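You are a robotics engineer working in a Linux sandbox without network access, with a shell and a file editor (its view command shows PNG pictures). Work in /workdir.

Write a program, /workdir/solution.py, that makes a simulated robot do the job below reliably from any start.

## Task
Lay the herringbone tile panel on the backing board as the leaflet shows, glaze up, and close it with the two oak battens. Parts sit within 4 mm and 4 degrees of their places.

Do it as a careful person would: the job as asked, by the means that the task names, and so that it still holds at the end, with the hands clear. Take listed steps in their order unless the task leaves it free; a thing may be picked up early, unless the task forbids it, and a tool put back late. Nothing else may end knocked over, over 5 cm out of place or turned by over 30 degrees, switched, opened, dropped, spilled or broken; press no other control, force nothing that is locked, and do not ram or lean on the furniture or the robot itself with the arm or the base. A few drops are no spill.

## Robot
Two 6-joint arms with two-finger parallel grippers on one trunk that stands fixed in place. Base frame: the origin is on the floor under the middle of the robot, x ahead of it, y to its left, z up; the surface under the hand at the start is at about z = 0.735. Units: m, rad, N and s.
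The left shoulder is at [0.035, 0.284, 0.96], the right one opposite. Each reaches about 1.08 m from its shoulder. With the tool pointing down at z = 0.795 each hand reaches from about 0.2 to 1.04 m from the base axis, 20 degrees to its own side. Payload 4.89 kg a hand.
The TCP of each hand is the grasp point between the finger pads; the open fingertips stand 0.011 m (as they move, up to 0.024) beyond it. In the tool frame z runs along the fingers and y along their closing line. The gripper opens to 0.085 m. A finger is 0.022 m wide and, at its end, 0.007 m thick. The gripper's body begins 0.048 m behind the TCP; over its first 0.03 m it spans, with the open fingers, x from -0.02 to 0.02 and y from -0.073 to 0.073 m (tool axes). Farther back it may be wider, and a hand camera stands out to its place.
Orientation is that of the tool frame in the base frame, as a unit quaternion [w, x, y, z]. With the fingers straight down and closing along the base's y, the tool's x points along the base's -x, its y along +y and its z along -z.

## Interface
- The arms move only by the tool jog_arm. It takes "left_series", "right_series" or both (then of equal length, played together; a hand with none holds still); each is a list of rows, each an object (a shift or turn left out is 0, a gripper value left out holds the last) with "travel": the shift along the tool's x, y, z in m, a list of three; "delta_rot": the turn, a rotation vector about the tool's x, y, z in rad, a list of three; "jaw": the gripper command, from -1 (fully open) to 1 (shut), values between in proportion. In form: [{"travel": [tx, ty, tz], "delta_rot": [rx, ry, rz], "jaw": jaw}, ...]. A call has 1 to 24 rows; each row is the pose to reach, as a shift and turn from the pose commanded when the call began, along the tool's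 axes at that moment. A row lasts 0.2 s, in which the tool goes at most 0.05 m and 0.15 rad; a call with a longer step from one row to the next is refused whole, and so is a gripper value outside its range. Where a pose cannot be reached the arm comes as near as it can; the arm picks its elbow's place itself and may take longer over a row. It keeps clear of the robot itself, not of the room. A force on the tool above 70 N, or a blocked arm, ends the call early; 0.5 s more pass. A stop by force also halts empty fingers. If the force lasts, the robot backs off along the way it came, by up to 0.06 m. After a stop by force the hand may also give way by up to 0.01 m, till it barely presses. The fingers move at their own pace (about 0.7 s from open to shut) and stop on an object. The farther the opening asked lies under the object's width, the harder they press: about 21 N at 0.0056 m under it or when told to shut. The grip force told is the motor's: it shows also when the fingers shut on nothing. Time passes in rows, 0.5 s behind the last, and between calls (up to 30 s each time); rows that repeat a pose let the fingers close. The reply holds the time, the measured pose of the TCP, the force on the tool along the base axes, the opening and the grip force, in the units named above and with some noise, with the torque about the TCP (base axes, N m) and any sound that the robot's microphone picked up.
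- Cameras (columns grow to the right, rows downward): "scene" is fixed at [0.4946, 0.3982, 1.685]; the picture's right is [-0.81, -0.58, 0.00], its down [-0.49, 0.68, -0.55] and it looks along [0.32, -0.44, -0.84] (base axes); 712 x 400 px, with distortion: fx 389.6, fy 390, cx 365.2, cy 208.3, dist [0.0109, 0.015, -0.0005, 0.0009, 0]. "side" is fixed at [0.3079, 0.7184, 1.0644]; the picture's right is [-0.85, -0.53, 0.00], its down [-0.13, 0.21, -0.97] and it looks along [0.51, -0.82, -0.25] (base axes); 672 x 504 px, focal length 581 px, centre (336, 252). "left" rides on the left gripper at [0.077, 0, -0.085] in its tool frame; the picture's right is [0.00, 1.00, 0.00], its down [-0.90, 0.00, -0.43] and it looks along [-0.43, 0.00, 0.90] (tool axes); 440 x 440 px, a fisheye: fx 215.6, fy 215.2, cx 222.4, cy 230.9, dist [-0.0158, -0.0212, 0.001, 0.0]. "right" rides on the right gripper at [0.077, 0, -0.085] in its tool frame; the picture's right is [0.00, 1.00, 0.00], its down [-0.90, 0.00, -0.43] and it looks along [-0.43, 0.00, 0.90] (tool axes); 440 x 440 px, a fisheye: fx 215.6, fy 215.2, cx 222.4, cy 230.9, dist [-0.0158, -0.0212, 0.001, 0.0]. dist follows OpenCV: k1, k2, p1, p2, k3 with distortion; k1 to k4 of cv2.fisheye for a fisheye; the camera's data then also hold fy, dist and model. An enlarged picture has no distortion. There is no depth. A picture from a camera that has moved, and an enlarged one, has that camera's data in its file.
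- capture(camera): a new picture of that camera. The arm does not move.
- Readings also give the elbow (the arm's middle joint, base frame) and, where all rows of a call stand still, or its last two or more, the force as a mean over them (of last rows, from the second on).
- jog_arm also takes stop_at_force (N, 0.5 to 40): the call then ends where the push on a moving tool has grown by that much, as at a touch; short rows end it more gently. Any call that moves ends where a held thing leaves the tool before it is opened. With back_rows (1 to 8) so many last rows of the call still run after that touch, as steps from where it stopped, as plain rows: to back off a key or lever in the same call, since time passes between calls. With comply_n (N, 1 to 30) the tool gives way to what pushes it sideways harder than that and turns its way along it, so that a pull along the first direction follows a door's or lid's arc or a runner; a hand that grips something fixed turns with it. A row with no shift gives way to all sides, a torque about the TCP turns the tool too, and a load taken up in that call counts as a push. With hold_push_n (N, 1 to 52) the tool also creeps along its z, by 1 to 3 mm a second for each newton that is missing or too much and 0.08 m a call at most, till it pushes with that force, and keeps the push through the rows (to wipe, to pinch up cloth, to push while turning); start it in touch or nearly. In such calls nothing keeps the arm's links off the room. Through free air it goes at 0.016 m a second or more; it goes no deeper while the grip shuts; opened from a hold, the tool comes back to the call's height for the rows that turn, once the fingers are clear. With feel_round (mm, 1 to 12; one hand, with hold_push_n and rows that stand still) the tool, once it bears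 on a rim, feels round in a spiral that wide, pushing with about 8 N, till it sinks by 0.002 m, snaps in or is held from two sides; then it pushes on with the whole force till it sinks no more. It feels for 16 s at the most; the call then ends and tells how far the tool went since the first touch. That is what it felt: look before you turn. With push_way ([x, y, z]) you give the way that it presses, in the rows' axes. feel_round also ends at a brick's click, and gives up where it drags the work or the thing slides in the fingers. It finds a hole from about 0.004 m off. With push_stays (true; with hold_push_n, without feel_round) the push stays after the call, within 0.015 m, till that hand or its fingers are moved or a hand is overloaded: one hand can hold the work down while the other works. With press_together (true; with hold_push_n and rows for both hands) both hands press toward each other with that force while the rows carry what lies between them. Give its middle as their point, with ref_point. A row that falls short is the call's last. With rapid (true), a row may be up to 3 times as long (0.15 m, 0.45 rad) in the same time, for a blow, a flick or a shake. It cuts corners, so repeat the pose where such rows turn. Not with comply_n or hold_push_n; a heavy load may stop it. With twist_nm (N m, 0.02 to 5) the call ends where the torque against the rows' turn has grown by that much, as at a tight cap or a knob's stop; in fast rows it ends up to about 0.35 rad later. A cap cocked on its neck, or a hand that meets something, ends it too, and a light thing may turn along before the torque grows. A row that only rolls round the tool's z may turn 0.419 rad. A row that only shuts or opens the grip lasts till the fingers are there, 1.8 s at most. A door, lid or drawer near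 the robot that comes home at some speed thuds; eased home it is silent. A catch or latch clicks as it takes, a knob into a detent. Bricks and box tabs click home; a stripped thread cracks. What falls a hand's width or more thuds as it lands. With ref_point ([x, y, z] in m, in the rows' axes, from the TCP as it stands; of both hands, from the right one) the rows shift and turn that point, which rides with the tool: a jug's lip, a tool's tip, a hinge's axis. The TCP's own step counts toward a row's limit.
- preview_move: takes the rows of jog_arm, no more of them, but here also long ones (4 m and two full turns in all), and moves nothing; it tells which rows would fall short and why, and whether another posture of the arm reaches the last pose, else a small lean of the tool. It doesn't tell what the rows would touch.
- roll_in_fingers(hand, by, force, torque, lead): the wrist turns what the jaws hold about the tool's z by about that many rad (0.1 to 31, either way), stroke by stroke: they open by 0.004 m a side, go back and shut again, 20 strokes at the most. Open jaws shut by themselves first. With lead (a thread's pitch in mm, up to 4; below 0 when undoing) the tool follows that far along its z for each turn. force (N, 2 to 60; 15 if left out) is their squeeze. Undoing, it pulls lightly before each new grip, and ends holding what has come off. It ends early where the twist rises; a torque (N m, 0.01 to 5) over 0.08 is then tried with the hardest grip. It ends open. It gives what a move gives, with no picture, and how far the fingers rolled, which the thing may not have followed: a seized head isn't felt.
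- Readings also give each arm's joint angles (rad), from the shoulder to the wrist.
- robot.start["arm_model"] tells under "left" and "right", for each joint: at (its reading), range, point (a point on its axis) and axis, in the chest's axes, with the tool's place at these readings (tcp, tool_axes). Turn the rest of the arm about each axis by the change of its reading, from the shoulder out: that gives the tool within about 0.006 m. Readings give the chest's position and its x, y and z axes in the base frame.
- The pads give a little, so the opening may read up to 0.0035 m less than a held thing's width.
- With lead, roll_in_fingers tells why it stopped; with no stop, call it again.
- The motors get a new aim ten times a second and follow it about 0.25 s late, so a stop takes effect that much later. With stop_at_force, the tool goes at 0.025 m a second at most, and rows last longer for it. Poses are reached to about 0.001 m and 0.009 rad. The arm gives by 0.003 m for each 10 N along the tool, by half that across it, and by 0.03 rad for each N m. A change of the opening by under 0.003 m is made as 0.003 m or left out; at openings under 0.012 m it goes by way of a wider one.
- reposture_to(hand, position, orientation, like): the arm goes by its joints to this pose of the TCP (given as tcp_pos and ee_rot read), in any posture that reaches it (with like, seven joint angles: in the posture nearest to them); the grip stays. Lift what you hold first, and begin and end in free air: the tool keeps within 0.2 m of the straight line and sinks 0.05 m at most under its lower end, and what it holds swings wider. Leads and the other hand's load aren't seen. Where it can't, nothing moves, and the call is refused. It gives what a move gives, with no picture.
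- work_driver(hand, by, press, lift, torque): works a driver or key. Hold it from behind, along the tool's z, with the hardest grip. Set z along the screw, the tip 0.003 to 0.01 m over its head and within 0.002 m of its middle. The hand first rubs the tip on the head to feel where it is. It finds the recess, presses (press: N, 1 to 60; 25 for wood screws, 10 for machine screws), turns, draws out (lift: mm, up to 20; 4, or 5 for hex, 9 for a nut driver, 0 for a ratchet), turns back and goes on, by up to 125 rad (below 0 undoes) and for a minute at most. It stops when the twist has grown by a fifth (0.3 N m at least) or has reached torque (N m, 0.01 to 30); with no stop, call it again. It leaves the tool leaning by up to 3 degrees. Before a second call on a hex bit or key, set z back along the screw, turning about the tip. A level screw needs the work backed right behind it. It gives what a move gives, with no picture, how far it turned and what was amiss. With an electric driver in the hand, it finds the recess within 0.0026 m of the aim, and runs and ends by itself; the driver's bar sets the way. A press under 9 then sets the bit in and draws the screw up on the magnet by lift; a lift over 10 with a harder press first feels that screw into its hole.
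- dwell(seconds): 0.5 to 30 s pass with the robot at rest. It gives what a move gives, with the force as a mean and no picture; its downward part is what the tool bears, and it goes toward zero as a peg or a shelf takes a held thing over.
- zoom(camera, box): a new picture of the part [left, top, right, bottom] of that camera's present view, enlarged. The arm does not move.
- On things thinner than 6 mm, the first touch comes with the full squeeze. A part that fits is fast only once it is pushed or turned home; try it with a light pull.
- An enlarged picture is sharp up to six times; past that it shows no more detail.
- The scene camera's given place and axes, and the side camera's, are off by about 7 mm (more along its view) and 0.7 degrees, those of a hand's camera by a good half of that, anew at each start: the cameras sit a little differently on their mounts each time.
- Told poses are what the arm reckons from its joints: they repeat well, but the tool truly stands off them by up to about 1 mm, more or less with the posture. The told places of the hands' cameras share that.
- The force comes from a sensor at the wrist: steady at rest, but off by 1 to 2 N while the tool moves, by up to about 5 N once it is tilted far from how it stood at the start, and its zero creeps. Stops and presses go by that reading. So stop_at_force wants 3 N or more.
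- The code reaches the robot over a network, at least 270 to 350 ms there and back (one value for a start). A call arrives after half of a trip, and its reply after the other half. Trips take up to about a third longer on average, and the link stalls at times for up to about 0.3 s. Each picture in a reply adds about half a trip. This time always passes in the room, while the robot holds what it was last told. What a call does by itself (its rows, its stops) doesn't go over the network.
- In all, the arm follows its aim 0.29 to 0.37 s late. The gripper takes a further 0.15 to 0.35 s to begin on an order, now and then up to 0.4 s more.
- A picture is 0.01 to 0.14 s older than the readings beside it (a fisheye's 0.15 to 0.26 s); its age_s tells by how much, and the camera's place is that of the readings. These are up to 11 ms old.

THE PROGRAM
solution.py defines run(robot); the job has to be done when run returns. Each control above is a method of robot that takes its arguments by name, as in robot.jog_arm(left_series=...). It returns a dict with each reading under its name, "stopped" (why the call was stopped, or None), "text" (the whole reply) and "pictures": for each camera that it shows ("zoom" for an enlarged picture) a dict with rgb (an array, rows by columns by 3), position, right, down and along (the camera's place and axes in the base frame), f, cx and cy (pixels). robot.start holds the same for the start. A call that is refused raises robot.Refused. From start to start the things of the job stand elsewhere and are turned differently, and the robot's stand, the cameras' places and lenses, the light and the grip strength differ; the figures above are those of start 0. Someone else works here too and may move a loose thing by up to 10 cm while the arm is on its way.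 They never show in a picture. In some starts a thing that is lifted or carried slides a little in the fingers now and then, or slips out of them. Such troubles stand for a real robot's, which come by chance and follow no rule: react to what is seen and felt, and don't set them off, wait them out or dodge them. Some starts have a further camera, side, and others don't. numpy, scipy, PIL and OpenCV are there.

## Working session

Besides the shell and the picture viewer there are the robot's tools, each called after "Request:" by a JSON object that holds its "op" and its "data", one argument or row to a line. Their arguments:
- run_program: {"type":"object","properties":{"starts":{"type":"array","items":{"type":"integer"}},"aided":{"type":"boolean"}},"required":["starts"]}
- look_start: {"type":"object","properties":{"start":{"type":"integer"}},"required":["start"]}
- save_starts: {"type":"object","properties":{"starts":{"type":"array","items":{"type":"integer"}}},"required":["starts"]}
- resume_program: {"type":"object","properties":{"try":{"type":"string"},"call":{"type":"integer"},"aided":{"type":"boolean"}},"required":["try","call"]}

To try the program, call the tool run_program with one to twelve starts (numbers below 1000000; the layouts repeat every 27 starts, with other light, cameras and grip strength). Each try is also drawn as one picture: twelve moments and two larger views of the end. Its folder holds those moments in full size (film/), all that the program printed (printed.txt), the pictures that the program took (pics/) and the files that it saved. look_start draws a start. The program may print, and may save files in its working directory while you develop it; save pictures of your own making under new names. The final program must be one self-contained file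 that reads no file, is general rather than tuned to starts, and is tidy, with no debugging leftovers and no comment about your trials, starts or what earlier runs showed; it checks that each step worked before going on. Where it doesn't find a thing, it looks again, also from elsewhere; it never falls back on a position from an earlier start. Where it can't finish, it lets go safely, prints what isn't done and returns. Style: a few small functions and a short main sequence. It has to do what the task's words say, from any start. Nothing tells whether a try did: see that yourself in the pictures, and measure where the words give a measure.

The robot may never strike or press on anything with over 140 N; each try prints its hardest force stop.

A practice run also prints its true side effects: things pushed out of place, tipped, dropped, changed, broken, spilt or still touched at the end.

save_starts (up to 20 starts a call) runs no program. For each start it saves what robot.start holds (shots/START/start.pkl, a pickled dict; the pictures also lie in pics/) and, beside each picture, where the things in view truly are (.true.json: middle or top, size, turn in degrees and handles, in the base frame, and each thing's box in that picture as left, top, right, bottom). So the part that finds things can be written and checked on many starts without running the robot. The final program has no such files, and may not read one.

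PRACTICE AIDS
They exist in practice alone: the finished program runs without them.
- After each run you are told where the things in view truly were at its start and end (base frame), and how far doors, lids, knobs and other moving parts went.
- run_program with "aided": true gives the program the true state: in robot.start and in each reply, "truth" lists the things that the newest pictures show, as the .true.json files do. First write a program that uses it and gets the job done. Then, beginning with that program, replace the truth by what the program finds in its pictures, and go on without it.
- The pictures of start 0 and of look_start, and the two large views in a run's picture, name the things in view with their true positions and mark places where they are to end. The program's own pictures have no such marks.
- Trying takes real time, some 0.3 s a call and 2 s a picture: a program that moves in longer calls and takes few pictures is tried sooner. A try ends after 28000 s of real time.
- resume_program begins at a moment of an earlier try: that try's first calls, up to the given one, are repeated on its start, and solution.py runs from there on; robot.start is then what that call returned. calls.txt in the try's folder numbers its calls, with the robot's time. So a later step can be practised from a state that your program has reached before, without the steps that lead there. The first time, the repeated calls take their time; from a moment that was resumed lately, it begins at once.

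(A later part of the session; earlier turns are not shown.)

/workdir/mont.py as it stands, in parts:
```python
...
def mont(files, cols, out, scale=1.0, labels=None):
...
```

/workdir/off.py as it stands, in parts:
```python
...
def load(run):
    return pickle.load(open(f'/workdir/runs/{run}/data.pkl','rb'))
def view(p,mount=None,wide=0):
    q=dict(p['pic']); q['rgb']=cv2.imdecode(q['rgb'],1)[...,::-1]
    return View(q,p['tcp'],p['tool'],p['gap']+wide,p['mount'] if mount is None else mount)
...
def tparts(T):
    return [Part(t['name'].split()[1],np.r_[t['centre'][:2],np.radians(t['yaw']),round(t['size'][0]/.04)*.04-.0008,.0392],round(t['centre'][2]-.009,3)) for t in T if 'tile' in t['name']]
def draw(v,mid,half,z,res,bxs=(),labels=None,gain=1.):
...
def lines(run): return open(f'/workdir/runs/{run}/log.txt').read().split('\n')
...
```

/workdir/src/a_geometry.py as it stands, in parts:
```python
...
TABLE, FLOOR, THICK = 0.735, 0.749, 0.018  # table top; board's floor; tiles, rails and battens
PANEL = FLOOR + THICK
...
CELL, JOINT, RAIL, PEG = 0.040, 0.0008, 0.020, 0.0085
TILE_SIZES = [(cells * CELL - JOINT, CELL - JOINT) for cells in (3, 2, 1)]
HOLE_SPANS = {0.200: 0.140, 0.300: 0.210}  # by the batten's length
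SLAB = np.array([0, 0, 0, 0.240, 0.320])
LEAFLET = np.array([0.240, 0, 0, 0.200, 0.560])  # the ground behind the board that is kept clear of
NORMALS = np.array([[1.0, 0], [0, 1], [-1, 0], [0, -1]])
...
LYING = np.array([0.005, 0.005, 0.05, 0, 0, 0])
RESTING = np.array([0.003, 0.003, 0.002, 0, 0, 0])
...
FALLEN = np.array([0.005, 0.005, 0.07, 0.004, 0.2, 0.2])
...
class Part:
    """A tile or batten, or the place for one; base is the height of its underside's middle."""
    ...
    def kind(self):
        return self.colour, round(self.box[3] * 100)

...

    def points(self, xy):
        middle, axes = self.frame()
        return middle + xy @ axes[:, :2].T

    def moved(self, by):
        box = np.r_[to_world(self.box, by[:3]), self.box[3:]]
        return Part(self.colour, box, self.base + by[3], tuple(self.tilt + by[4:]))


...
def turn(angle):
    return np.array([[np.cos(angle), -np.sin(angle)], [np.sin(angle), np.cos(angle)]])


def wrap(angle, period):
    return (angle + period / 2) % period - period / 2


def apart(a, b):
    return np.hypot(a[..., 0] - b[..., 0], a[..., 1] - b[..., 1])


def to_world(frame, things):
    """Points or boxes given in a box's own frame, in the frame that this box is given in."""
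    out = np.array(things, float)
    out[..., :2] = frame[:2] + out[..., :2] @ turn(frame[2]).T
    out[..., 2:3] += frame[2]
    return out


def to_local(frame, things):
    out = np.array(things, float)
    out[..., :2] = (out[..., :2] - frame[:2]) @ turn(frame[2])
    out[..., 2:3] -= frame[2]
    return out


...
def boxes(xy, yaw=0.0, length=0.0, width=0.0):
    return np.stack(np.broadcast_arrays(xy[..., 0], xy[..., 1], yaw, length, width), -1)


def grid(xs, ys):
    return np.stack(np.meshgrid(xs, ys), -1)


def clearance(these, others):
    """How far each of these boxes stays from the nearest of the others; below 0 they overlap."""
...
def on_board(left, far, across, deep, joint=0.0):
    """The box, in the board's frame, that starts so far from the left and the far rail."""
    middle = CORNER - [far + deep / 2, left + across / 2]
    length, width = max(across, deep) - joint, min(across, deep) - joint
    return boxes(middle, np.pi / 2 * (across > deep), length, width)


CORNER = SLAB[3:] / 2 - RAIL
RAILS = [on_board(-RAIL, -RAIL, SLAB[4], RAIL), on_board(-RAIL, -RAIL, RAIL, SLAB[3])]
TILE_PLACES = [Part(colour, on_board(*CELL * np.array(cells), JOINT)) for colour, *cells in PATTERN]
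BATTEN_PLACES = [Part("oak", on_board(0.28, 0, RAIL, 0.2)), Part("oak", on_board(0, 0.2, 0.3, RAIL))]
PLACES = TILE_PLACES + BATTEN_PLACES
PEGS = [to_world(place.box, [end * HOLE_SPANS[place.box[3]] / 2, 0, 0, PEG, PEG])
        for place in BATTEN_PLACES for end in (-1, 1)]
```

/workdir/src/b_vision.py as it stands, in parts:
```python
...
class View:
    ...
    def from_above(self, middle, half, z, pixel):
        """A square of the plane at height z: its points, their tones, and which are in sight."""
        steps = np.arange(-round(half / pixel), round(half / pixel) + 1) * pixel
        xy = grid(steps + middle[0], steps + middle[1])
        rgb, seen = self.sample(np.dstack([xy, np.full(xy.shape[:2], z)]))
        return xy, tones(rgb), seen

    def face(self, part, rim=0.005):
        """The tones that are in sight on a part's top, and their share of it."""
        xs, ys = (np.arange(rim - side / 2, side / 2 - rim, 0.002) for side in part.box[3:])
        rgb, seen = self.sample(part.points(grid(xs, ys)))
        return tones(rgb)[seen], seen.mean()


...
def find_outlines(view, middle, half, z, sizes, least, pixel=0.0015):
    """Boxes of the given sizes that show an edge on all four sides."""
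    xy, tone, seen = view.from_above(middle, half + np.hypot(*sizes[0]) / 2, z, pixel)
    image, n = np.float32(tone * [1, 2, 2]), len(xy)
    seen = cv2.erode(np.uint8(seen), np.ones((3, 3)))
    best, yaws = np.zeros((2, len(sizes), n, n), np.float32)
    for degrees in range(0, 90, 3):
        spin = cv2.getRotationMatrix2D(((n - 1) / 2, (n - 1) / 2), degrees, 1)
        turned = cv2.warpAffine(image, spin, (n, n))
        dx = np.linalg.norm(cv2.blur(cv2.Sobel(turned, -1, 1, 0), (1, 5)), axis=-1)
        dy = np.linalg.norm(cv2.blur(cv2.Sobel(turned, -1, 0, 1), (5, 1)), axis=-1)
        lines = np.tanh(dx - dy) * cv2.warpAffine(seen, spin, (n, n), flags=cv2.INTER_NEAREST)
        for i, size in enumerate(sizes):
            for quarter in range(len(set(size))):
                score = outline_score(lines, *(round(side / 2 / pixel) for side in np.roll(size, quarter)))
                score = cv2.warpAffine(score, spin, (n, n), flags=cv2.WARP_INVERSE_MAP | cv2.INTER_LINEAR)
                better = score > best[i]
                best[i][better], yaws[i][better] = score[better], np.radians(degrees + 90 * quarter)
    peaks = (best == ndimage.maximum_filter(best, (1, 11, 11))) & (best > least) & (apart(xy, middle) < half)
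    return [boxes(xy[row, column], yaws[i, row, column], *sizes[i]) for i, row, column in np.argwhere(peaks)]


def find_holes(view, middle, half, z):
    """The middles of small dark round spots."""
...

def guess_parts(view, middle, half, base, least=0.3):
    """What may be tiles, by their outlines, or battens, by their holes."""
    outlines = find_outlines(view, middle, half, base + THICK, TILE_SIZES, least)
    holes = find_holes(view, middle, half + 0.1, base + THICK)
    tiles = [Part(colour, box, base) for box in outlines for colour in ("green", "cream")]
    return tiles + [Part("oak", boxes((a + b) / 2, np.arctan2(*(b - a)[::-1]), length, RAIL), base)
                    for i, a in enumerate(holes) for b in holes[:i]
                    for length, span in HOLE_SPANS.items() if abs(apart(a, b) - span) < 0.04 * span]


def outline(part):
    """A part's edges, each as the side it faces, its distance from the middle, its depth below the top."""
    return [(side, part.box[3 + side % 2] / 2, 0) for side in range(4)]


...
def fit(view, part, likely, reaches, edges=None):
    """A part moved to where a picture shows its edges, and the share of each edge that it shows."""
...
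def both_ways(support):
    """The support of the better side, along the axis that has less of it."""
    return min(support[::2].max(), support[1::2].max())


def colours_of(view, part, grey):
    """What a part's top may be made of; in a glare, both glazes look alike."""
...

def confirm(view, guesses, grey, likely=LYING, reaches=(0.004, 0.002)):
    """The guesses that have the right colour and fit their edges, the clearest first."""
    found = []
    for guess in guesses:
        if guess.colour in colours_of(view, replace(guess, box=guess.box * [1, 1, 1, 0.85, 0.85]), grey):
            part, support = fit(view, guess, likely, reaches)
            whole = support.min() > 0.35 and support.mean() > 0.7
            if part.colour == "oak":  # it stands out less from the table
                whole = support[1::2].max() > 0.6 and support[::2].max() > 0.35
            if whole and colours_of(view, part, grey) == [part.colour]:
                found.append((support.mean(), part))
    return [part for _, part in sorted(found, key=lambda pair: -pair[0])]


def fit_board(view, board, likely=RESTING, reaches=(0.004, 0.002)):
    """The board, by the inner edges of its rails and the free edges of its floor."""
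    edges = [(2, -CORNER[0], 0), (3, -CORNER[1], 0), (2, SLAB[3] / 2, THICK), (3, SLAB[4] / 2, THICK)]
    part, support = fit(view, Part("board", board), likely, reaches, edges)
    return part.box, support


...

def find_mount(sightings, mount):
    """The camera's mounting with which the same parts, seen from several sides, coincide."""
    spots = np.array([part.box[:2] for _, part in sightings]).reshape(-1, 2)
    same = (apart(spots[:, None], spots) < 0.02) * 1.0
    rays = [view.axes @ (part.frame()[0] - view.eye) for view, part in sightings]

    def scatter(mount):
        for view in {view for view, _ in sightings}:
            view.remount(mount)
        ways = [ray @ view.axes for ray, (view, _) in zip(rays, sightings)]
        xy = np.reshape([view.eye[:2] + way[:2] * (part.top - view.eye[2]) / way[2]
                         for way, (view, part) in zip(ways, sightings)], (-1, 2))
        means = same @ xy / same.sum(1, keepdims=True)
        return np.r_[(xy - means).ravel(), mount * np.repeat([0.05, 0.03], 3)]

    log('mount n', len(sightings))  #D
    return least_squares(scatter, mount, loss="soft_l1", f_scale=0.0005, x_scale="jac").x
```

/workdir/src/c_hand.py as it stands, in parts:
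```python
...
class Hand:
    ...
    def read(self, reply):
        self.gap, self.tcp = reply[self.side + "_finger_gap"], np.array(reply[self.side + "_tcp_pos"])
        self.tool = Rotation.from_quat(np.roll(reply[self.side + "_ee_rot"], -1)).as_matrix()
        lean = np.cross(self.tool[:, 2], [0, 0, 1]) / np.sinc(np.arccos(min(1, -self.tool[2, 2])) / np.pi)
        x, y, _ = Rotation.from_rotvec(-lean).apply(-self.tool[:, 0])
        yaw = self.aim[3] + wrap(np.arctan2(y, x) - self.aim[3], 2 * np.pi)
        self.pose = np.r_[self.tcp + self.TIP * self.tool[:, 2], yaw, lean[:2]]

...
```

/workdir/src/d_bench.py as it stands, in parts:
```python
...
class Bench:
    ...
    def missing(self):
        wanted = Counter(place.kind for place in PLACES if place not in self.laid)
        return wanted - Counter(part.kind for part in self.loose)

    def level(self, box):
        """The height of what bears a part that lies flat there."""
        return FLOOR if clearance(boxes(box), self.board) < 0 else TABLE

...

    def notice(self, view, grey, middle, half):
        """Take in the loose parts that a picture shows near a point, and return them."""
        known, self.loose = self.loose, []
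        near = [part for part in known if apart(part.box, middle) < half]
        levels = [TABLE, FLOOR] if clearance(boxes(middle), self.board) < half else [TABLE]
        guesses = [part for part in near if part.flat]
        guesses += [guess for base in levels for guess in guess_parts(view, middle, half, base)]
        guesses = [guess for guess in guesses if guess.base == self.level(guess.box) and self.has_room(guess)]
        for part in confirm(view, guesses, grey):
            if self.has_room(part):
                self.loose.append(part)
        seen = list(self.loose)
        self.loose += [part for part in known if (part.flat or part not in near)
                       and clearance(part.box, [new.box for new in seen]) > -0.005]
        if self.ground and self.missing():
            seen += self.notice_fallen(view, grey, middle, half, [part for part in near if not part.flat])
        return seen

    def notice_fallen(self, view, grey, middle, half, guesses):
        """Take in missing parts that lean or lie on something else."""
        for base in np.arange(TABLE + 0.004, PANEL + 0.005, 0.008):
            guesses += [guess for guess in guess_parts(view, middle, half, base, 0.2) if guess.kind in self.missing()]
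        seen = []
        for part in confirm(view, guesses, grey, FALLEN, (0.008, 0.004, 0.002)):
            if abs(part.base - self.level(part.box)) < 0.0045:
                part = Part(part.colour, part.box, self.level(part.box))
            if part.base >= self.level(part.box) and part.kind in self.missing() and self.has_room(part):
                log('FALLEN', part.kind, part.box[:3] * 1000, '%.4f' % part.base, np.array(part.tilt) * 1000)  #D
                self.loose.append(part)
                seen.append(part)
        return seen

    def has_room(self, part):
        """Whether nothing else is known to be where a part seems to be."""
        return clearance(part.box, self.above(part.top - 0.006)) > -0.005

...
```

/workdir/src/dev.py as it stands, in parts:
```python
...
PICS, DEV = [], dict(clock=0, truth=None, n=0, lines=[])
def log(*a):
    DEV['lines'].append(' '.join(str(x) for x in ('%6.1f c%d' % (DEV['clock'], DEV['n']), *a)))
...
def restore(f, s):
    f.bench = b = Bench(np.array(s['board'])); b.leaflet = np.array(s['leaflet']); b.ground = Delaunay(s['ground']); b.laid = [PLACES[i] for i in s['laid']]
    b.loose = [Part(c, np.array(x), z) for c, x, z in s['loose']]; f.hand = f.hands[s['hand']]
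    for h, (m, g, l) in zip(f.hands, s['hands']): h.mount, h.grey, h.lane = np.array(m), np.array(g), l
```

View /workdir/v/a.png

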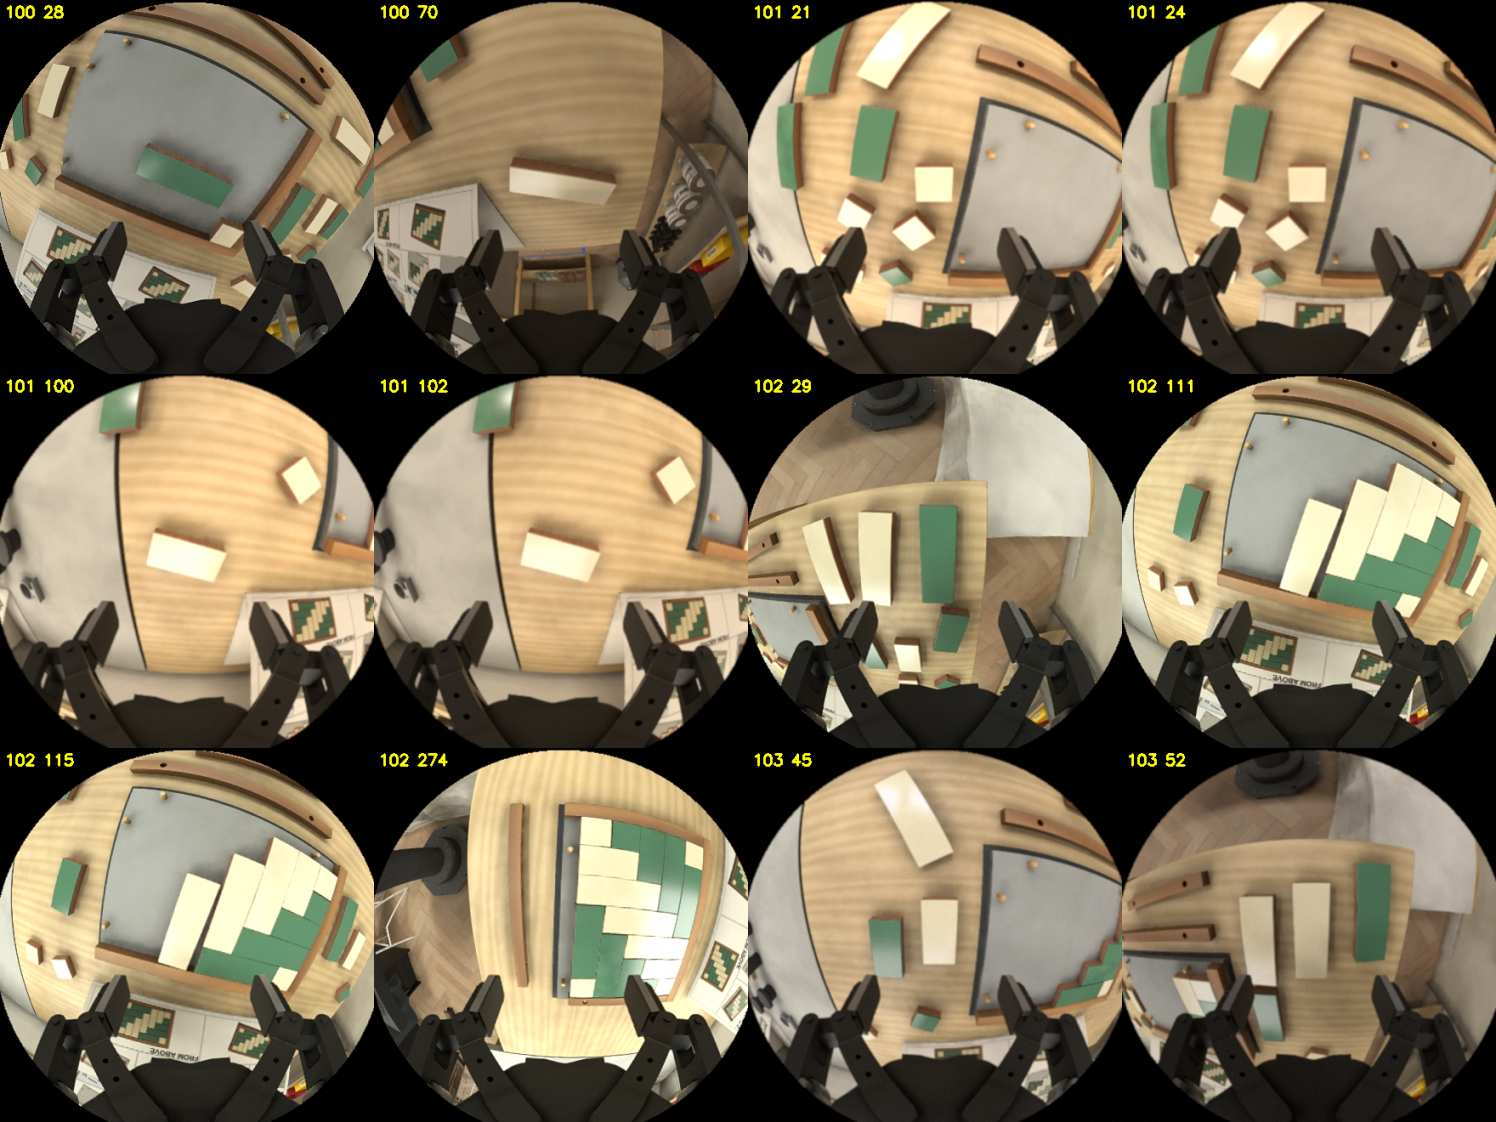

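```bash
cd /workdir && cat > t15.py <<'E'
from off import *
np.set_printoptions(precision=2)
for run,n in (('100',70),('101',21),('101',24),('101',100),('103',52),('103',45),('102',29)):
    D=load('014_start'+run); p=D['pics'][n]; v=view(p)
    aim=p['tcp']+p['tool'][:,2]*(p['tcp'][2]-.753)/-p['tool'][2,2]
    T=sorted(tparts(p['truth']),key=lambda t:apart(t.box,aim))[0]
    part,sup=fit(v,T,LYING,(.004,.002))
    tone,share=v.face(part)
    print(run,n,T.kind,(part.box-T.box)[:3]*1000,sup,share,colours_of(v,part,p['grey']),np.percentile(tone-p['grey'],[5,50,95],axis=0).T.round(2).tolist())
E
python t15.py; grep -A9 "pic 24$" runs/014_start101/log.txt | cut -c1-200; grep -A7 "pic 29$" runs/014_start102/log.txt | cut -c1-200;  grep -A7 "pic 45$" runs/014_start103/log.txt | cut -c1-200; grep -A2 "pic 28$" runs/014_start100/log.txt | cut -c1-200;  grep -A2 "pic 11[15]$" runs/014_start102/log.txt | cut -c1-200
```

```text
100 70 ('cream', 12) [-0.02 -1.18 12.36] [1. 1. 1. 1.] 1.0 [] [[0.08, 0.29, 0.44], [0.03, 0.06, 0.08], [-0.17, -0.12, -0.05]]
101 21 ('cream', 4) [-1.49  0.56  2.63] [1. 1. 1. 1.] 1.0 ['green', 'cream'] [[0.45, 0.45, 0.45], [-0.07, -0.06, -0.06], [-0.11, -0.09, -0.06]]
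101 24 ('cream', 4) [-1.76  0.45  6.53] [1. 1. 1. 1.] 1.0 ['cream'] [[0.36, 0.37, 0.38], [0.01, 0.02, 0.03], [-0.12, -0.11, -0.09]]
101 100 ('cream', 8) [-0.85  0.31 -9.07] [1. 1. 1. 1.] 1.0 ['green', 'cream'] [[0.45, 0.45, 0.45], [-0.07, -0.06, -0.06], [-0.08, 0.04, 0.05]]
103 52 ('cream', 12) [ 0.63 -0.65 -0.57] [1. 1. 1. 1.] 1.0 [] [[-0.0, 0.18, 0.25], [0.05, 0.06, 0.08], [-0.16, -0.14, -0.13]]
103 45 ('cream', 8) [ 0.88 -0.56 -2.87] [1. 1. 1. 1.] 1.0 ['cream'] [[0.38, 0.4, 0.43], [0.03, 0.04, 0.05], [-0.13, -0.11, -0.05]]
102 29 ('green', 12) [ 0.4  -0.81  2.72] [1. 1. 1. 1.] 1.0 ['green'] [[-0.5, -0.34, -0.29], [-0.42, -0.38, -0.32], [-0.24, -0.22, -0.2]]
 149.0 c61    pic 24
 149.0 c61 found ('cream', 4) [-0.2 -0.1]
 151.7 c62    mv r [ 822.  -245.9  787.5] err [-0.2  0.7  0.5  3.9  1.7  4.1] yaw 0.15 lean 0.00 gap 0.0539 0.0544 f [-0.2, 0.1, 0.0] q3 1.19 
 156.4 c63    mv r [ 822.5 -246.3  749.2] err [ 0.4 -0.2 12.2  1.6 -1.3  1.5] yaw 0.15 lean 0.00 gap None 0.0544 f [0.3, 0.3, 0.9] q3 1.20 touch
 157.8 c64    mv r [ 822.5 -246.3  749.2] err [ 0.   0.  12.2  0.   0.   0. ] yaw 0.15 lean 0.00 gap None 0.0544 f [-0.6, 0.4, 1.3] q3 1.20 touch
 157.8 c64 MISHAP the fingers met something
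 159.3 c65    mv r [ 822.  -246.4  806.8] err [-0.5 -0.1 -0.2  0.   2.   0.2] yaw 0.15 lean 0.00 gap None 0.0544 f [0.1, 0.3, -0.7] q3 1.18 
 161.5 c66    mv r [832.6 -52.1 931.7] err [-0.  -0.4 -0.4 -4.  -7.2 -3.8] yaw 0.00 lean 0.10 gap 0.085 0.0852 f [0.3, 0.3, -0.7] q3 0.80 
 161.5 c67    pic 25
 161.5 c67 find_board [848.6 -43.7   1. ] [0.6 0.9 0.9 0.7] 0.20844308659434319
 239.2 c105    pic 29
 239.2 c105 found ('green', 12) [-0.7 -0.6]
 241.4 c106    mv r [665.4 203.9 787.1] err [ 0.  -0.2  0.1 -2.2  2.  -0.1] yaw -0.05 lean 0.00 gap 0.0552 0.0552 f [0.7, -0.3, 0.7] q3 0.72 
 246.2 c107    mv r [665.6 204.3 748.7] err [ 0.2  0.3 11.7 -0.9  2.8 -0.1] yaw -0.05 lean 0.00 gap None 0.0552 f [0.2, -1.5, 2.7] q3 0.75 touch
 247.6 c108    mv r [665.4 204.7 748.6] err [-0.2  0.4 11.6  0.   0.   0. ] yaw -0.05 lean 0.00 gap None 0.0552 f [1.0, -1.1, 1.8] q3 0.75 touch
 247.6 c108 MISHAP the fingers met something
 249.0 c109    mv r [665.4 204.7 807.2] err [0.  0.  0.2 0.  0.  0. ] yaw -0.05 lean 0.00 gap None 0.0552 f [0.3, -0.3, 0.1] q3 0.70 
 251.4 c110    mv r [665.4 204.7 903.2] err [ 0.   0.   0.2  0.  -3.7 -1.6] yaw 0.80 lean 0.00 gap 0.085 0.0851 f [1.1, -0.1, 0.2] q3 0.53 
 412.4 c191    pic 45
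 412.4 c191 found ('cream', 8) [-0.3  0.2]
 415.5 c192    mv r [ 826.3 -312.8  786.6] err [-0.6 -0.3 -0.4 -3.1 -2.   4. ] yaw -0.00 lean 0.00 gap 0.0552 0.0551 f [0.2, -0.5, 0.1] q3 1.22 
 420.5 c193    mv r [ 826.5 -312.8  736.8] err [-0.  -0.1 -0.2 -1.2 -0.8  1.6] yaw -0.00 lean 0.00 gap None 0.0551 f [0.3, -0.1, 0.1] q3 1.24 
 422.8 c194    mv r [ 826.5 -312.8  736.7] err [-0.  -0.1 -0.3 -1.2 -0.8  1.6] yaw -0.00 lean 0.00 gap 0 0.0 f [0.1, -0.3, 0.0] q3 1.24 
 424.4 c195    mv r [ 826.5 -312.7  736.7] err [-0.  -0.  -0.3 -1.2 -0.8  1.6] yaw -0.00 lean 0.00 gap 0.006 0.0059 f [0.3, -0.1, 0.4] q3 1.24 
 424.4 c195 MISHAP the fingers did not get the part
 425.8 c196    mv r [ 826.6 -312.7  806.9] err [ 0.1 -0.  -0.1 -1.2 -0.8  1.6] yaw -0.00 lean 0.00 gap None 0.0059 f [0.3, -0.4, 0.2] q3 1.21 
 242.5 c104    pic 28
 242.5 c104 board [849.3 -50.    2. ] [0.9 0.  0.9 0.1] part moved [ 0.1 -0.2  3.6] [1. 1. 1. 1.] ['green']
 242.5 c104 MISHAP the part or the board is not where it should be
1065.6 c584    pic 111
1065.6 c584 board [ 850.8 -146.     1.8] [0.7 0.9 0.9 0.9] part moved [-3.5  1.4 -6.4] [1. 1. 1. 0.] []
1065.6 c584 MISHAP the part or the board is not where it should be
--
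1085.2 c597    pic 115
1085.2 c597 board [ 850.8 -145.9    1.8] [0.7 0.9 0.9 0.9] part moved [-2.6 -0.5 48.5] [0.6 0.2 0.8 0.7] []
1085.2 c597 MISHAP the part or the board is not where it should be
```

```bash
cd /workdir && cat > t16.py <<'E'
from off import *
np.set_printoptions(precision=2)
from concurrent.futures import ProcessPoolExecutor
def one(a):
    run,y0=a
    D=load(run); P=D['pics']; L=lines(run); n=None; out=[]; B=np.r_[.85,y0,0,SLAB[3:]]
    for l in L:
        if '   pic' in l: n=int(l.split()[-1])
        if ' PLACE' in l: k=int(l.split()[3])
        if ' OFF' in l and k<17:
            p=P[n]; v=view(p); place=PLACES[k]; home=to_world(B,place.box)
            T=[t for t in tparts(p['truth']) if t.kind==place.kind and apart(t.box,home)<.02]
            if not T: continue
            t=T[0]; t.base=FLOOR; t.box[2]=home[2]+wrap(t.box[2]-home[2],t.period)
            board,bs=fit_board(v,B)
            outer=[e for e in outline(t) if (turn(place.box[2])@NORMALS[e[0]]).sum()<0]
            row=[k,apart(t.box,home)*1000]
            for edges in None,outer:
                s,sup=fit(v,t,LYING,(.005,.003,.002),edges)
                row+=list((to_local(board,s.box)-to_local(B,t.box))[:3]*1000)+[sup.min()]
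            out.append(row+list((board-B)[:3]*1000)+[place.colour=='green'])
    return np.array(out)
if __name__=='__main__':
    print(load('014_start100')['pics'][30]['truth'][0])
    A=[('014_start100',-.045),('014_start101',-.045),('014_start102',-.145),('014_start103',-.095)]
    with ProcessPoolExecutor(4) as ex: R=list(ex.map(one,A))
    for a,r in zip(A,R):
        for g in 0,1:
          for name,m in ('near',r[:,1]<4),('far',r[:,1]>=4):
            q=r[(r[:,-1]==g)&m]
            if len(q): print(a[0][-3:],'green' if g else 'cream',name,len(q),'all',q[:,2:6].mean(0),q[:,2:5].std(0),'outer',q[:,6:10].mean(0),q[:,6:9].std(0),'board',q[:,10:13].mean(0),q[:,10:13].std(0))
E
nproc; time python t16.py
```

```text
2
{'name': 'long cream tile', 'centre': [1.083, 0.253, 0.744], 'size': [0.119, 0.039, 0.018], 'yaw': -113.0, 'tilt': 0, 'foot_top_z': [0.735, 0.753]}
100 cream near 9 all [-0.17 -0.65  3.18  1.  ] [0.35 0.24 4.87] outer [-0.24 -0.5  -0.44  1.  ] [0.34 0.27 4.29] board [-0.41  0.73 -0.88] [0.41 0.45 0.43]
100 cream far 5 all [-0.11 -0.35  0.92  1.  ] [0.24 0.3  2.93] outer [-0.22 -0.41 -0.38  1.  ] [0.23 0.31 3.2 ] board [-0.5   0.38 -1.36] [0.43 0.39 0.66]
100 green near 2 all [-0.26 -0.02 -4.13  1.  ] [0.13 0.46 6.13] outer [-0.19 -0.14 -1.42  1.  ] [0.05 0.6  3.4 ] board [-0.19 -0.46 -0.8 ] [0.09 0.22 0.88]
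100 green far 4 all [-0.42 -0.27  1.11  0.98] [0.32 0.27 1.77] outer [-0.48 -0.02  3.07  1.  ] [0.36 0.29 1.97] board [-0.09  0.07 -0.12] [0.16 0.8  1.56]
101 cream near 35 all [-0.59 -1.1  -1.21  0.99] [0.39 0.5  6.13] outer [-0.63 -1.06 -5.04  1.  ] [0.35 0.45 6.32] board [-0.62  0.86  0.44] [0.61 0.35 0.89]
101 cream far 9 all [-0.24 -0.71 -0.31  1.  ] [0.5  0.44 4.59] outer [-0.42 -0.94 -0.55  1.  ] [0.49 0.44 5.9 ] board [-0.44  0.67 -0.42] [0.93 0.6  0.8 ]
101 green near 10 all [-0.3  -0.2  -2.24  0.82] [0.28 0.45 3.35] outer [-0.22 -0.22 -1.71  1.  ] [0.33 0.4  3.7 ] board [-0.36  0.47  0.1 ] [0.92 0.26 0.98]
101 green far 7 all [-0.   -0.32  1.76  0.97] [0.3  0.54 5.09] outer [-0.07 -0.15  1.3   1.  ] [0.32 0.49 7.7 ] board [-0.41  0.44 -0.44] [0.85 0.25 0.79]
102 cream near 75 all [-0.77 -0.9   1.74  1.  ] [0.5  0.37 4.92] outer [-0.75 -0.86 -0.9   1.  ] [0.47 0.36 4.98] board [ 0.77 -0.56  2.1 ] [0.27 0.3  0.56]
102 cream far 10 all [-0.38 -0.67  1.34  1.  ] [0.64 0.28 2.54] outer [-0.47 -0.77  0.03  1.  ] [0.63 0.29 2.79] board [ 0.6  -0.57  1.68] [0.35 0.44 0.45]
102 green near 11 all [-0.38 -0.35 -7.2   0.81] [0.49 0.5  5.1 ] outer [-0.28 -0.29 -4.19  1.  ] [0.52 0.48 3.64] board [ 0.66 -0.53  1.65] [0.34 0.45 1.11]
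102 green far 6 all [-0.31 -0.41 -4.12  1.  ] [0.48 0.27 3.42] outer [-0.25 -0.16 -4.81  1.  ] [0.47 0.35 5.19] board [ 0.7  -0.62  1.54] [0.43 0.34 0.81]
103 cream near 57 all [-0.1  -0.46 -5.83  1.  ] [0.25 0.42 5.37] outer [-0.24 -0.58 -7.61  1.  ] [0.23 0.37 3.93] board [ 0.82 -0.26  1.86] [0.34 0.39 0.79]
103 cream far 8 all [ 0.12 -0.48 -0.51  1.  ] [0.41 0.43 3.09] outer [-0.08 -0.7  -2.03  1.  ] [0.4  0.49 4.32] board [ 0.67 -0.1   1.26] [0.86 0.7  0.55]
103 green near 11 all [-0.28 -0.39  1.19  0.47] [0.31 0.54 6.71] outer [-0.31 -0.44  2.23  1.  ] [0.3  0.45 6.55] board [0.1  0.86 0.55] [0.63 0.99 1.43]
103 green far 7 all [-0.12 -0.3  -3.22  0.99] [0.43 0.42 4.31] outer [-0.16 -0.19 -2.32  1.  ] [0.4  0.36 4.1 ] board [0.63 0.2  1.74] [0.77 0.81 1.54]
real	0m7.668s
user	0m13.755s
sys	0m0.354s
```

```bash
cd /workdir
cat > t17.py <<'E'
from off import *
np.set_printoptions(precision=2)
ims=[]
for run,y0,ns in (('014_start102',-.145,(250,252,254,257)),('014_start101',-.045,(19,25)),('014_start103',-.095,(72,)),('014_start100',-.045,(28,))):
    D=load(run); B=np.r_[.85,y0,0,SLAB[3:]]
    for n in ns:
        p=D['pics'][n]; v=view(p); board,bs=fit_board(v,B); row=[]
        for peg in PEGS:
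            c=to_world(board,peg)
            xy,tone,seen=v.from_above(c[:2],.014,FLOOR+.0075,.0005)
            if not seen.all(): continue
            m=tone[...,2]<np.percentile(tone[...,2],75)-.2
            lab,_=ndimage.label(m); k=lab[28,28]
            if k and (lab==k).sum()<900: row.append(((xy[lab==k].mean(0)-c[:2])*1000).round(1).tolist()+[(lab==k).sum()//4, round(apart(c,v.eye),2)])
            if len(ims)<16: ims.append(draw(v,c,.02,FLOOR+.0075,.0002,[c]))
        print(run[-3:],n,(board-B)[:3]*1000,bs,row)
mont(ims,8,'v/a.png',scale=.8)
E
python t17.py
```

```text
102 250 [1.56 0.81 2.98] [0.   0.75 1.   0.3 ] [[-0.1, -0.1, np.int64(100), np.float64(0.21)], [0.4, -1.4, np.int64(77), np.float64(0.06)]]
102 252 [ 0.92 -0.79  2.72] [0.5  0.75 1.   1.  ] [[0.2, -0.2, np.int64(48), np.float64(0.03)], [0.4, -1.0, np.int64(90), np.float64(0.24)]]
102 254 [ 1.33 -0.53  2.88] [0.6  0.65 0.95 0.1 ] [[-0.2, 0.4, np.int64(60), np.float64(0.07)], [0.4, -1.0, np.int64(86), np.float64(0.16)]]
102 257 [ 1.5  -0.76 -2.33] [0.6  0.35 0.95 0.15] [[-0.5, -0.1, np.int64(76), np.float64(0.14)]]
101 19 [-2.21 -0.    0.56] [0.55 0.   0.   0.  ] []
101 25 [-1.39  0.99  0.64] [0.9  0.95 0.95 0.7 ] [[3.4, -5.5, np.int64(137), np.float64(0.22)], [0.3, 0.2, np.int64(53), np.float64(0.11)], [0.3, -1.3, np.int64(64), np.float64(0.1)]]
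103 72 [ 0.36 -0.79  1.44] [0.65 0.1  0.95 0.95] [[1.0, -0.1, np.int64(61), np.float64(0.08)], [-0.2, 0.1, np.int64(67), np.float64(0.13)], [0.1, 0.7, np.int64(59), np.float64(0.08)], [1.0, 0.1, np.int64(60), np.float64(0.19)]]
100 28 [-0.71  0.56  0.53] [0.95 0.7  0.9  0.85] [[2.9, -4.6, np.int64(190), np.float64(0.19)], [-0.1, 0.6, np.int64(81), np.float64(0.11)], [-0.1, -0.9, np.int64(87), np.float64(0.12)]]
```

View /workdir/v/a.png

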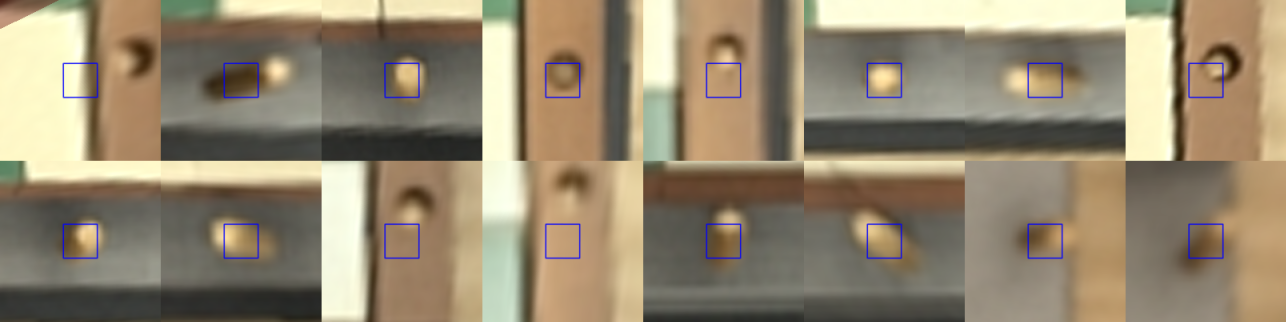

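```bash
cd /workdir && cp -r src src_v2 && python - <<'E'
import re
def sub(path, old, new, count=1):
    s=open(path).read()
    assert s.count(old)>=1, (path, old)
    open(path,'w').write(s.replace(old,new,count))
A,B,C,D,E=['src/%s.py'%n for n in ('a_geometry','b_vision','c_hand','d_bench','e_job')]

# geometry
sub(A,'''TILE_SIZES = [(cells * CELL - JOINT, CELL - JOINT) for cells in (3, 2, 1)]
HOLE_SPANS = {0.200: 0.140, 0.300: 0.210}  # by the batten's length
''','''HOLE_SHARE = 0.703  # of a batten's length that lies between its two holes
''')
sub(A,'''    def points(self, xy):''','''    def holes(self):
        return to_world(self.box, [[end * HOLE_SHARE * self.box[3] / 2, 0] for end in (-1, 1)])

    def points(self, xy):''')
sub(A,'''BATTEN_PLACES = [Part("oak", on_board(0.28, 0, RAIL, 0.2)), Part("oak", on_board(0, 0.2, 0.3, RAIL))]
PLACES = TILE_PLACES + BATTEN_PLACES
PEGS = [to_world(place.box, [end * HOLE_SPANS[place.box[3]] / 2, 0, 0, PEG, PEG])
        for place in BATTEN_PLACES for end in (-1, 1)]
''','''BATTEN_PLACES = [Part("oak", on_board(0.28, 0, RAIL, 0.2, JOINT)),
                 Part("oak", on_board(0, 0.2, 0.3, RAIL, JOINT))]
PLACES = TILE_PLACES + BATTEN_PLACES
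SIZES = {place.kind: tuple(place.box[3:]) for place in PLACES}
PEGS = [boxes(hole, 0, PEG, PEG) for place in BATTEN_PLACES for hole in place.holes()]
''')

# vision
sub(B,"np.hypot(*sizes[0]) / 2","np.hypot(*max(sizes)) / 2")
s=open(B).read()
a=s.index('def guess_parts'); b=s.index('def outline(part)')
s=s[:a]+'''def guess_parts(view, middle, half, base, kinds=None, least=0.3):
    """What may be parts of these kinds, by their outlines, or battens, by their holes."""
    kinds = kinds or [place.kind for place in TILE_PLACES]
    outlines = find_outlines(view, middle, half, base + THICK, list({SIZES[kind] for kind in kinds}), least)
    guesses = [Part(kind[0], box, base) for box in outlines for kind in set(kinds) if SIZES[kind] == tuple(box[3:])]
    holes = find_holes(view, middle, half + 0.1, base + THICK)
    return guesses + [Part("oak", boxes((a + b) / 2, np.arctan2(*(b - a)[::-1]), *place.box[3:]), base)
                      for i, a in enumerate(holes) for b in holes[:i]
                      for place in BATTEN_PLACES if abs(apart(a, b) / apart(*place.holes()) - 1) < 0.04]


'''+s[b:]
a=s.index('def confirm'); b=s.index('def find_mount')
s=s[:a]+'''def shows_whole(part, support):
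    """Whether enough of a part's edges are seen; oak stands out less from the table."""
    if part.colour == "oak":
        return support[1::2].max() > 0.6 and support[::2].max() > 0.35
    return support.min() > 0.35 and support.mean() > 0.7


def confirm(view, guesses, grey, likely=LYING, reaches=(0.004, 0.002)):
    """The guesses that have the right colour and fit their edges, the clearest first."""
    found = []
    for guess in guesses:
        if guess.colour in colours_of(view, replace(guess, box=guess.box * [1, 1, 1, 0.85, 0.85]), grey):
            part, support = fit(view, guess, likely, reaches)
            if shows_whole(part, support) and colours_of(view, part, grey) == [part.colour]:
                found.append((support.mean(), part))
    return [part for _, part in sorted(found, key=lambda pair: -pair[0])]


def track(view, part, grey, starts=((0, 0, 0),)):
    """A known part, fitted from the best of several starts; no support if it has another colour."""
    fits = []
    for start in starts:
        fits.append(fit(view, part.moved(np.r_[start, 0, 0, 0]), LYING, (0.005, 0.003, 0.002)))
        if fits[-1][1].min() > 0.75:
            break
    seen, support = max(fits, key=lambda pair: pair[1].sum())
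    return seen, support * (part.colour in (colours_of(view, seen, grey) or [part.colour]))


def fit_board(view, board, likely=RESTING, reaches=(0.004, 0.002)):
    """The board, by the inner edges of its rails and the free edges of its floor, where these show."""
    edges = [(2, -CORNER[0], 0), (3, -CORNER[1], 0), (2, SLAB[3] / 2, THICK), (3, SLAB[4] / 2, THICK)]
    part, support = fit(view, Part("board", board), likely, reaches, edges)
    shown = [edge for edge, share in zip(edges, support) if share > 0.3]
    if 0 < len(shown) < len(edges):
        part, _ = fit(view, Part("board", board), likely, reaches, shown)
    return part.box if shown else board, support


def guess_board(view, middle, laid):
    """Where the board may be: its bare floor is bluer, its green tiles are greener than all round them."""
    def contrast(shade, area):
        inside, outside = (cv2.filter2D(seen * shade.clip(-0.3, 0.3), -1, mask / max(mask.sum(), 1))
                           / cv2.filter2D(seen * 1.0, -1, mask / max(mask.sum(), 1)).clip(0.6)
                           for mask in (area, ndimage.binary_dilation(area, iterations=4) & ~area))
        return (inside - outside) * area.sum()

    xy, tone, seen = view.from_above(middle, 0.4, (FLOOR + PANEL) / 2 if laid else FLOOR, 0.004)
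    light, red, blue = np.moveaxis(tone - np.median(tone[seen], 0), -1, 0)
    steps, guesses = np.arange(-52, 53) * 0.004, []
    for yaw in np.arange(-0.8, 0.81, 0.04):
        spots = boxes(grid(steps, steps) @ turn(yaw))
        bare = (clearance(spots, SLAB) < 0) & (clearance(spots, RAILS + [place.box for place in laid]) > 0)
        green = clearance(spots, [place.box for place in laid if place.colour == "green"]) < 0.001
        score = (contrast(blue * (light > -0.8), bare) + contrast(-red, green)) * (apart(xy, middle) < 0.2)
        guesses.append((score.max(), boxes(xy.reshape(-1, 2)[score.argmax()], yaw, *SLAB[3:])))
    return max(guesses, key=lambda pair: pair[0])[1]


def find_board(view, guess):
    """The board near a guess, or None."""
    board, support = fit_board(view, guess, LYING + [0, 0, 0, 0.002, 0, 0], (0.009, 0.005, 0.003))
    log('find_board', guess[:3] * 1000, board[:3] * 1000, support)  #D
    return board if both_ways(support) > 0.5 and np.sort(support)[1] > 0.4 else None


'''+s[b:]
open(B,'w').write(s)

# bench
s=open(D).read()
a=s.index('    def notice(self'); b=s.index('    def has_room')
s=s[:a]+'''    def notice(self, view, grey, middle, half):
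        """Take in the loose parts that a picture shows near a point, and return them."""
        known, self.loose = self.loose, []
        near = [part for part in known if apart(part.box, middle) < half]
        tracked = [track(view, part, grey) for part in near if part.flat]
        levels = [TABLE, FLOOR] if clearance(boxes(middle), self.board) < half else [TABLE]
        guesses = [guess for base in levels for guess in guess_parts(view, middle, half, base)
                   if base == self.level(guess.box) and self.has_room(guess)]
        for part in confirm(view, guesses, grey) + [pair[0] for pair in tracked if shows_whole(*pair)]:
            if part.base == self.level(part.box) and self.has_room(part):
                self.loose.append(part)
        seen = list(self.loose)
        self.loose += [part for part in known if (part.flat or part not in near)
                       and clearance(part.box, [new.box for new in seen]) > -0.005]
        if self.ground and self.missing():
            seen += self.notice_fallen(view, grey, middle, half, [part for part in near if not part.flat])
        return seen

    def notice_fallen(self, view, grey, middle, half, guesses):
        """Take in missing parts that lean, lie on something else or have rolled over."""
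        for base in np.arange(TABLE, PANEL + 0.005, 0.008):
            guesses += guess_parts(view, middle, half, base, list(self.missing()), 0.2)
        guesses, seen = [guess for guess in guesses if guess.kind in self.missing()], []
        for part in confirm(view, guesses, grey, FALLEN, (0.008, 0.004, 0.002)):
            if abs(part.base - self.level(part.box)) < 0.0045:
                part = Part(part.colour, part.box, self.level(part.box))
            if part.base >= self.level(part.box) and part.kind in self.missing() and self.has_room(part):
                log('FALLEN', part.kind, part.box[:3] * 1000, '%.4f' % part.base, np.array(part.tilt) * 1000)  #D
                self.loose.append(part)
                seen.append(part)
        return seen

'''+s[b:]
open(D,'w').write(s)
E
cat > t18.py <<'E'
# board search late in the job, and the rolled batten
from off import *
import time
def bench_at(D,k):
    class F: pass
    f=F(); f.hands=[F(),F()]; restore(f,D['snaps'][k]); return f.bench
for run in '014_start101','014_start102','014_start103':
    D=load(run); L=lines(run); k=0; last=None
    for l in L:
        if '   pic' in l: n=int(l.split()[-1])
        if ' PLACE' in l: k=int(l.split()[3])
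        if 'find_board' in l and (k!=last or k>14):
            last=k; p=D['pics'][n]; v=view(p); b=bench_at(D,k); t=time.time()
            mid=p['tcp'][:2]
            g=guess_board(v,mid,b.laid); r=find_board(v,g); 
            print(run[-3:],k,n,DEV['lines'][-1][20:],r is not None,'| tracked',find_board(v,b.board) is not None,'%.1f'%(time.time()-t))
D=load('014_start102')
for n in (251,252,253,254,255,256,257,265,266,267,274):
    b=bench_at(D,18); b.loose=[]; p=D['pics'][n]; t=time.time()
    r=b.notice(view(p),p['grey'],p['tcp'][:2],.22)
    print(n,[(q.kind,(q.box[:3]*1000).round().tolist(),round(q.base,4)) for q in r],'%.1f'%(time.time()-t))
E
python t18.py
```

```text
101 0 0  [849.6 -37.8  40. ] [841.4 -41.   -0.4] [0.1 0.9 0.9 0.4] False | tracked False 1.2
101 9 81  [851.1 -40.3   0. ] [848.7 -43.7   1.4] [0.8 0.9 0.9 0.7] True | tracked True 1.5
102 0 0  [ 849.8 -142.2    0. ] [ 850.7 -144.7    0.9] [0.8 0.9 0.9 0.9] True | tracked True 1.0
102 8 71  [ 854.5 -140.5    0. ] [ 850.5 -145.7    1.1] [0.7 0.8 0.9 0.7] True | tracked True 1.4
102 9 112  [ 854.8 -142.4    0. ] [ 851.2 -145.4    0.8] [0.5 0.9 0.9 0.8] True | tracked True 1.4
102 17 207  [ 855.1 -143.4    0. ] [ 851.2 -145.1    3.3] [0.7 0.9 0.9 0.8] True | tracked True 1.7
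102 17 208  [ 854.9 -139.4    0. ] [ 850.8 -145.9    4.8] [0.6 0.9 1.  1. ] True | tracked True 1.6
102 17 216  [ 855.  -143.1    0. ] [ 851.2 -145.1    3.7] [0.7 0.8 0.9 0.9] True | tracked True 1.6
102 17 224  [ 855.6 -141.     0. ] [ 851.3 -145.2    2.5] [0.7 0.8 0.9 0.8] True | tracked True 1.6
102 17 225  [ 855.2 -141.2    0. ] [ 851.1 -146.1    2.8] [0.3 0.9 1.  1. ] True | tracked True 1.6
102 18 238  [ 853.9 -141.8    0. ] [ 851.2 -145.1    3.6] [0.7 0.8 0.9 0.2] True | tracked True 1.6
102 18 239  [ 853.8 -141.7    0. ] [ 851.  -147.1    3.3] [0.3 0.8 1.  1. ] True | tracked True 1.6
102 18 247  [ 853.4 -145.     0. ] [ 851.3 -145.5    0.7] [0.7 0.9 0.9 0.2] True | tracked True 1.7
102 18 248  [ 854.8 -140.6    0. ] [ 850.8 -147.6    4.7] [0.2 0.9 0.9 0.9] True | tracked True 1.4
102 18 251  [ 854.7 -143.8    0. ] [ 851.5 -145.1    2.3] [0.6 0.9 0.9 0.2] True | tracked True 1.8
102 18 252  [ 854.3 -139.5    0. ] [ 850.9 -146.1    3.5] [0.3 0.9 1.  1. ] True | tracked True 1.6
102 18 275  [ 854.5 -141.7    0. ] [ 851.7 -145.3    2.4] [0.7 0.8 0.9 0.2] True | tracked True 1.7
102 18 276  [ 854.7 -141.7    0. ] [ 850.8 -146.5    3.3] [0.7 0.8 1.  1. ] True | tracked True 1.6
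103 0 0  [853.5 -89.9   0. ] [852.8 -91.9  -0. ] [0.7 0.9 0.9 0.8] True | tracked True 0.9
103 6 46  [853.4 -91.2   0. ] [850.4 -95.    6.4] [0.6 0.8 0.9 0.7] True | tracked True 1.1
103 9 79  [853.9 -91.9   0. ] [850.4 -94.7  -0.3] [0.6 0.9 0.9 0.8] True | tracked True 1.3
103 15 162  [854.5 -91.9   0. ] [849.9 -93.5  -0.2] [0.7 0.8 1.  0.8] True | tracked True 1.4
103 15 163  [858.  -87.8   0. ] [849.3 -94.    0. ] [0.6 0.9 0.9 0.9] True | tracked True 1.6
103 15 164  [853.7 -93.4   0. ] [849.9 -93.2   1.9] [0.3 0.9 0.9 0.7] True | tracked True 1.5
103 15 165  [855.5 -89.5   0. ] [850.2 -92.9   1.1] [0.9 0.9 1.  0.7] True | tracked True 1.6
103 15 166  [855.7 -89.8   0. ] [849.5 -93.6  -2.8] [0.4 0.9 0.9 0.6] True | tracked True 1.6
251 [(('oak', 30), [668.0, -126.0, 1604.0], 0.735)] 6.7
252 [(('oak', 30), [667.0, -131.0, 1591.0], 0.735)] 7.0
253 [(('oak', 30), [669.0, -130.0, 1593.0], 0.735)] 4.9
254 [(('oak', 30), [667.0, -129.0, 1589.0], 0.735)] 5.1
255 [(('oak', 30), [804.0, 1.0, -31.0], np.float64(0.7617))] 5.0
256 [(('oak', 30), [667.0, -130.0, 1589.0], 0.735)] 5.6
257 [(('oak', 30), [669.0, -131.0, 1601.0], 0.735)] 5.3
265 [(('oak', 30), [667.0, -126.0, 1592.0], 0.735)] 5.8
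266 [(('oak', 30), [668.0, -129.0, 1591.0], 0.735)] 5.3
267 [] 4.5
274 [(('oak', 30), [667.0, -128.0, 1596.0], 0.735)] 5.1
```

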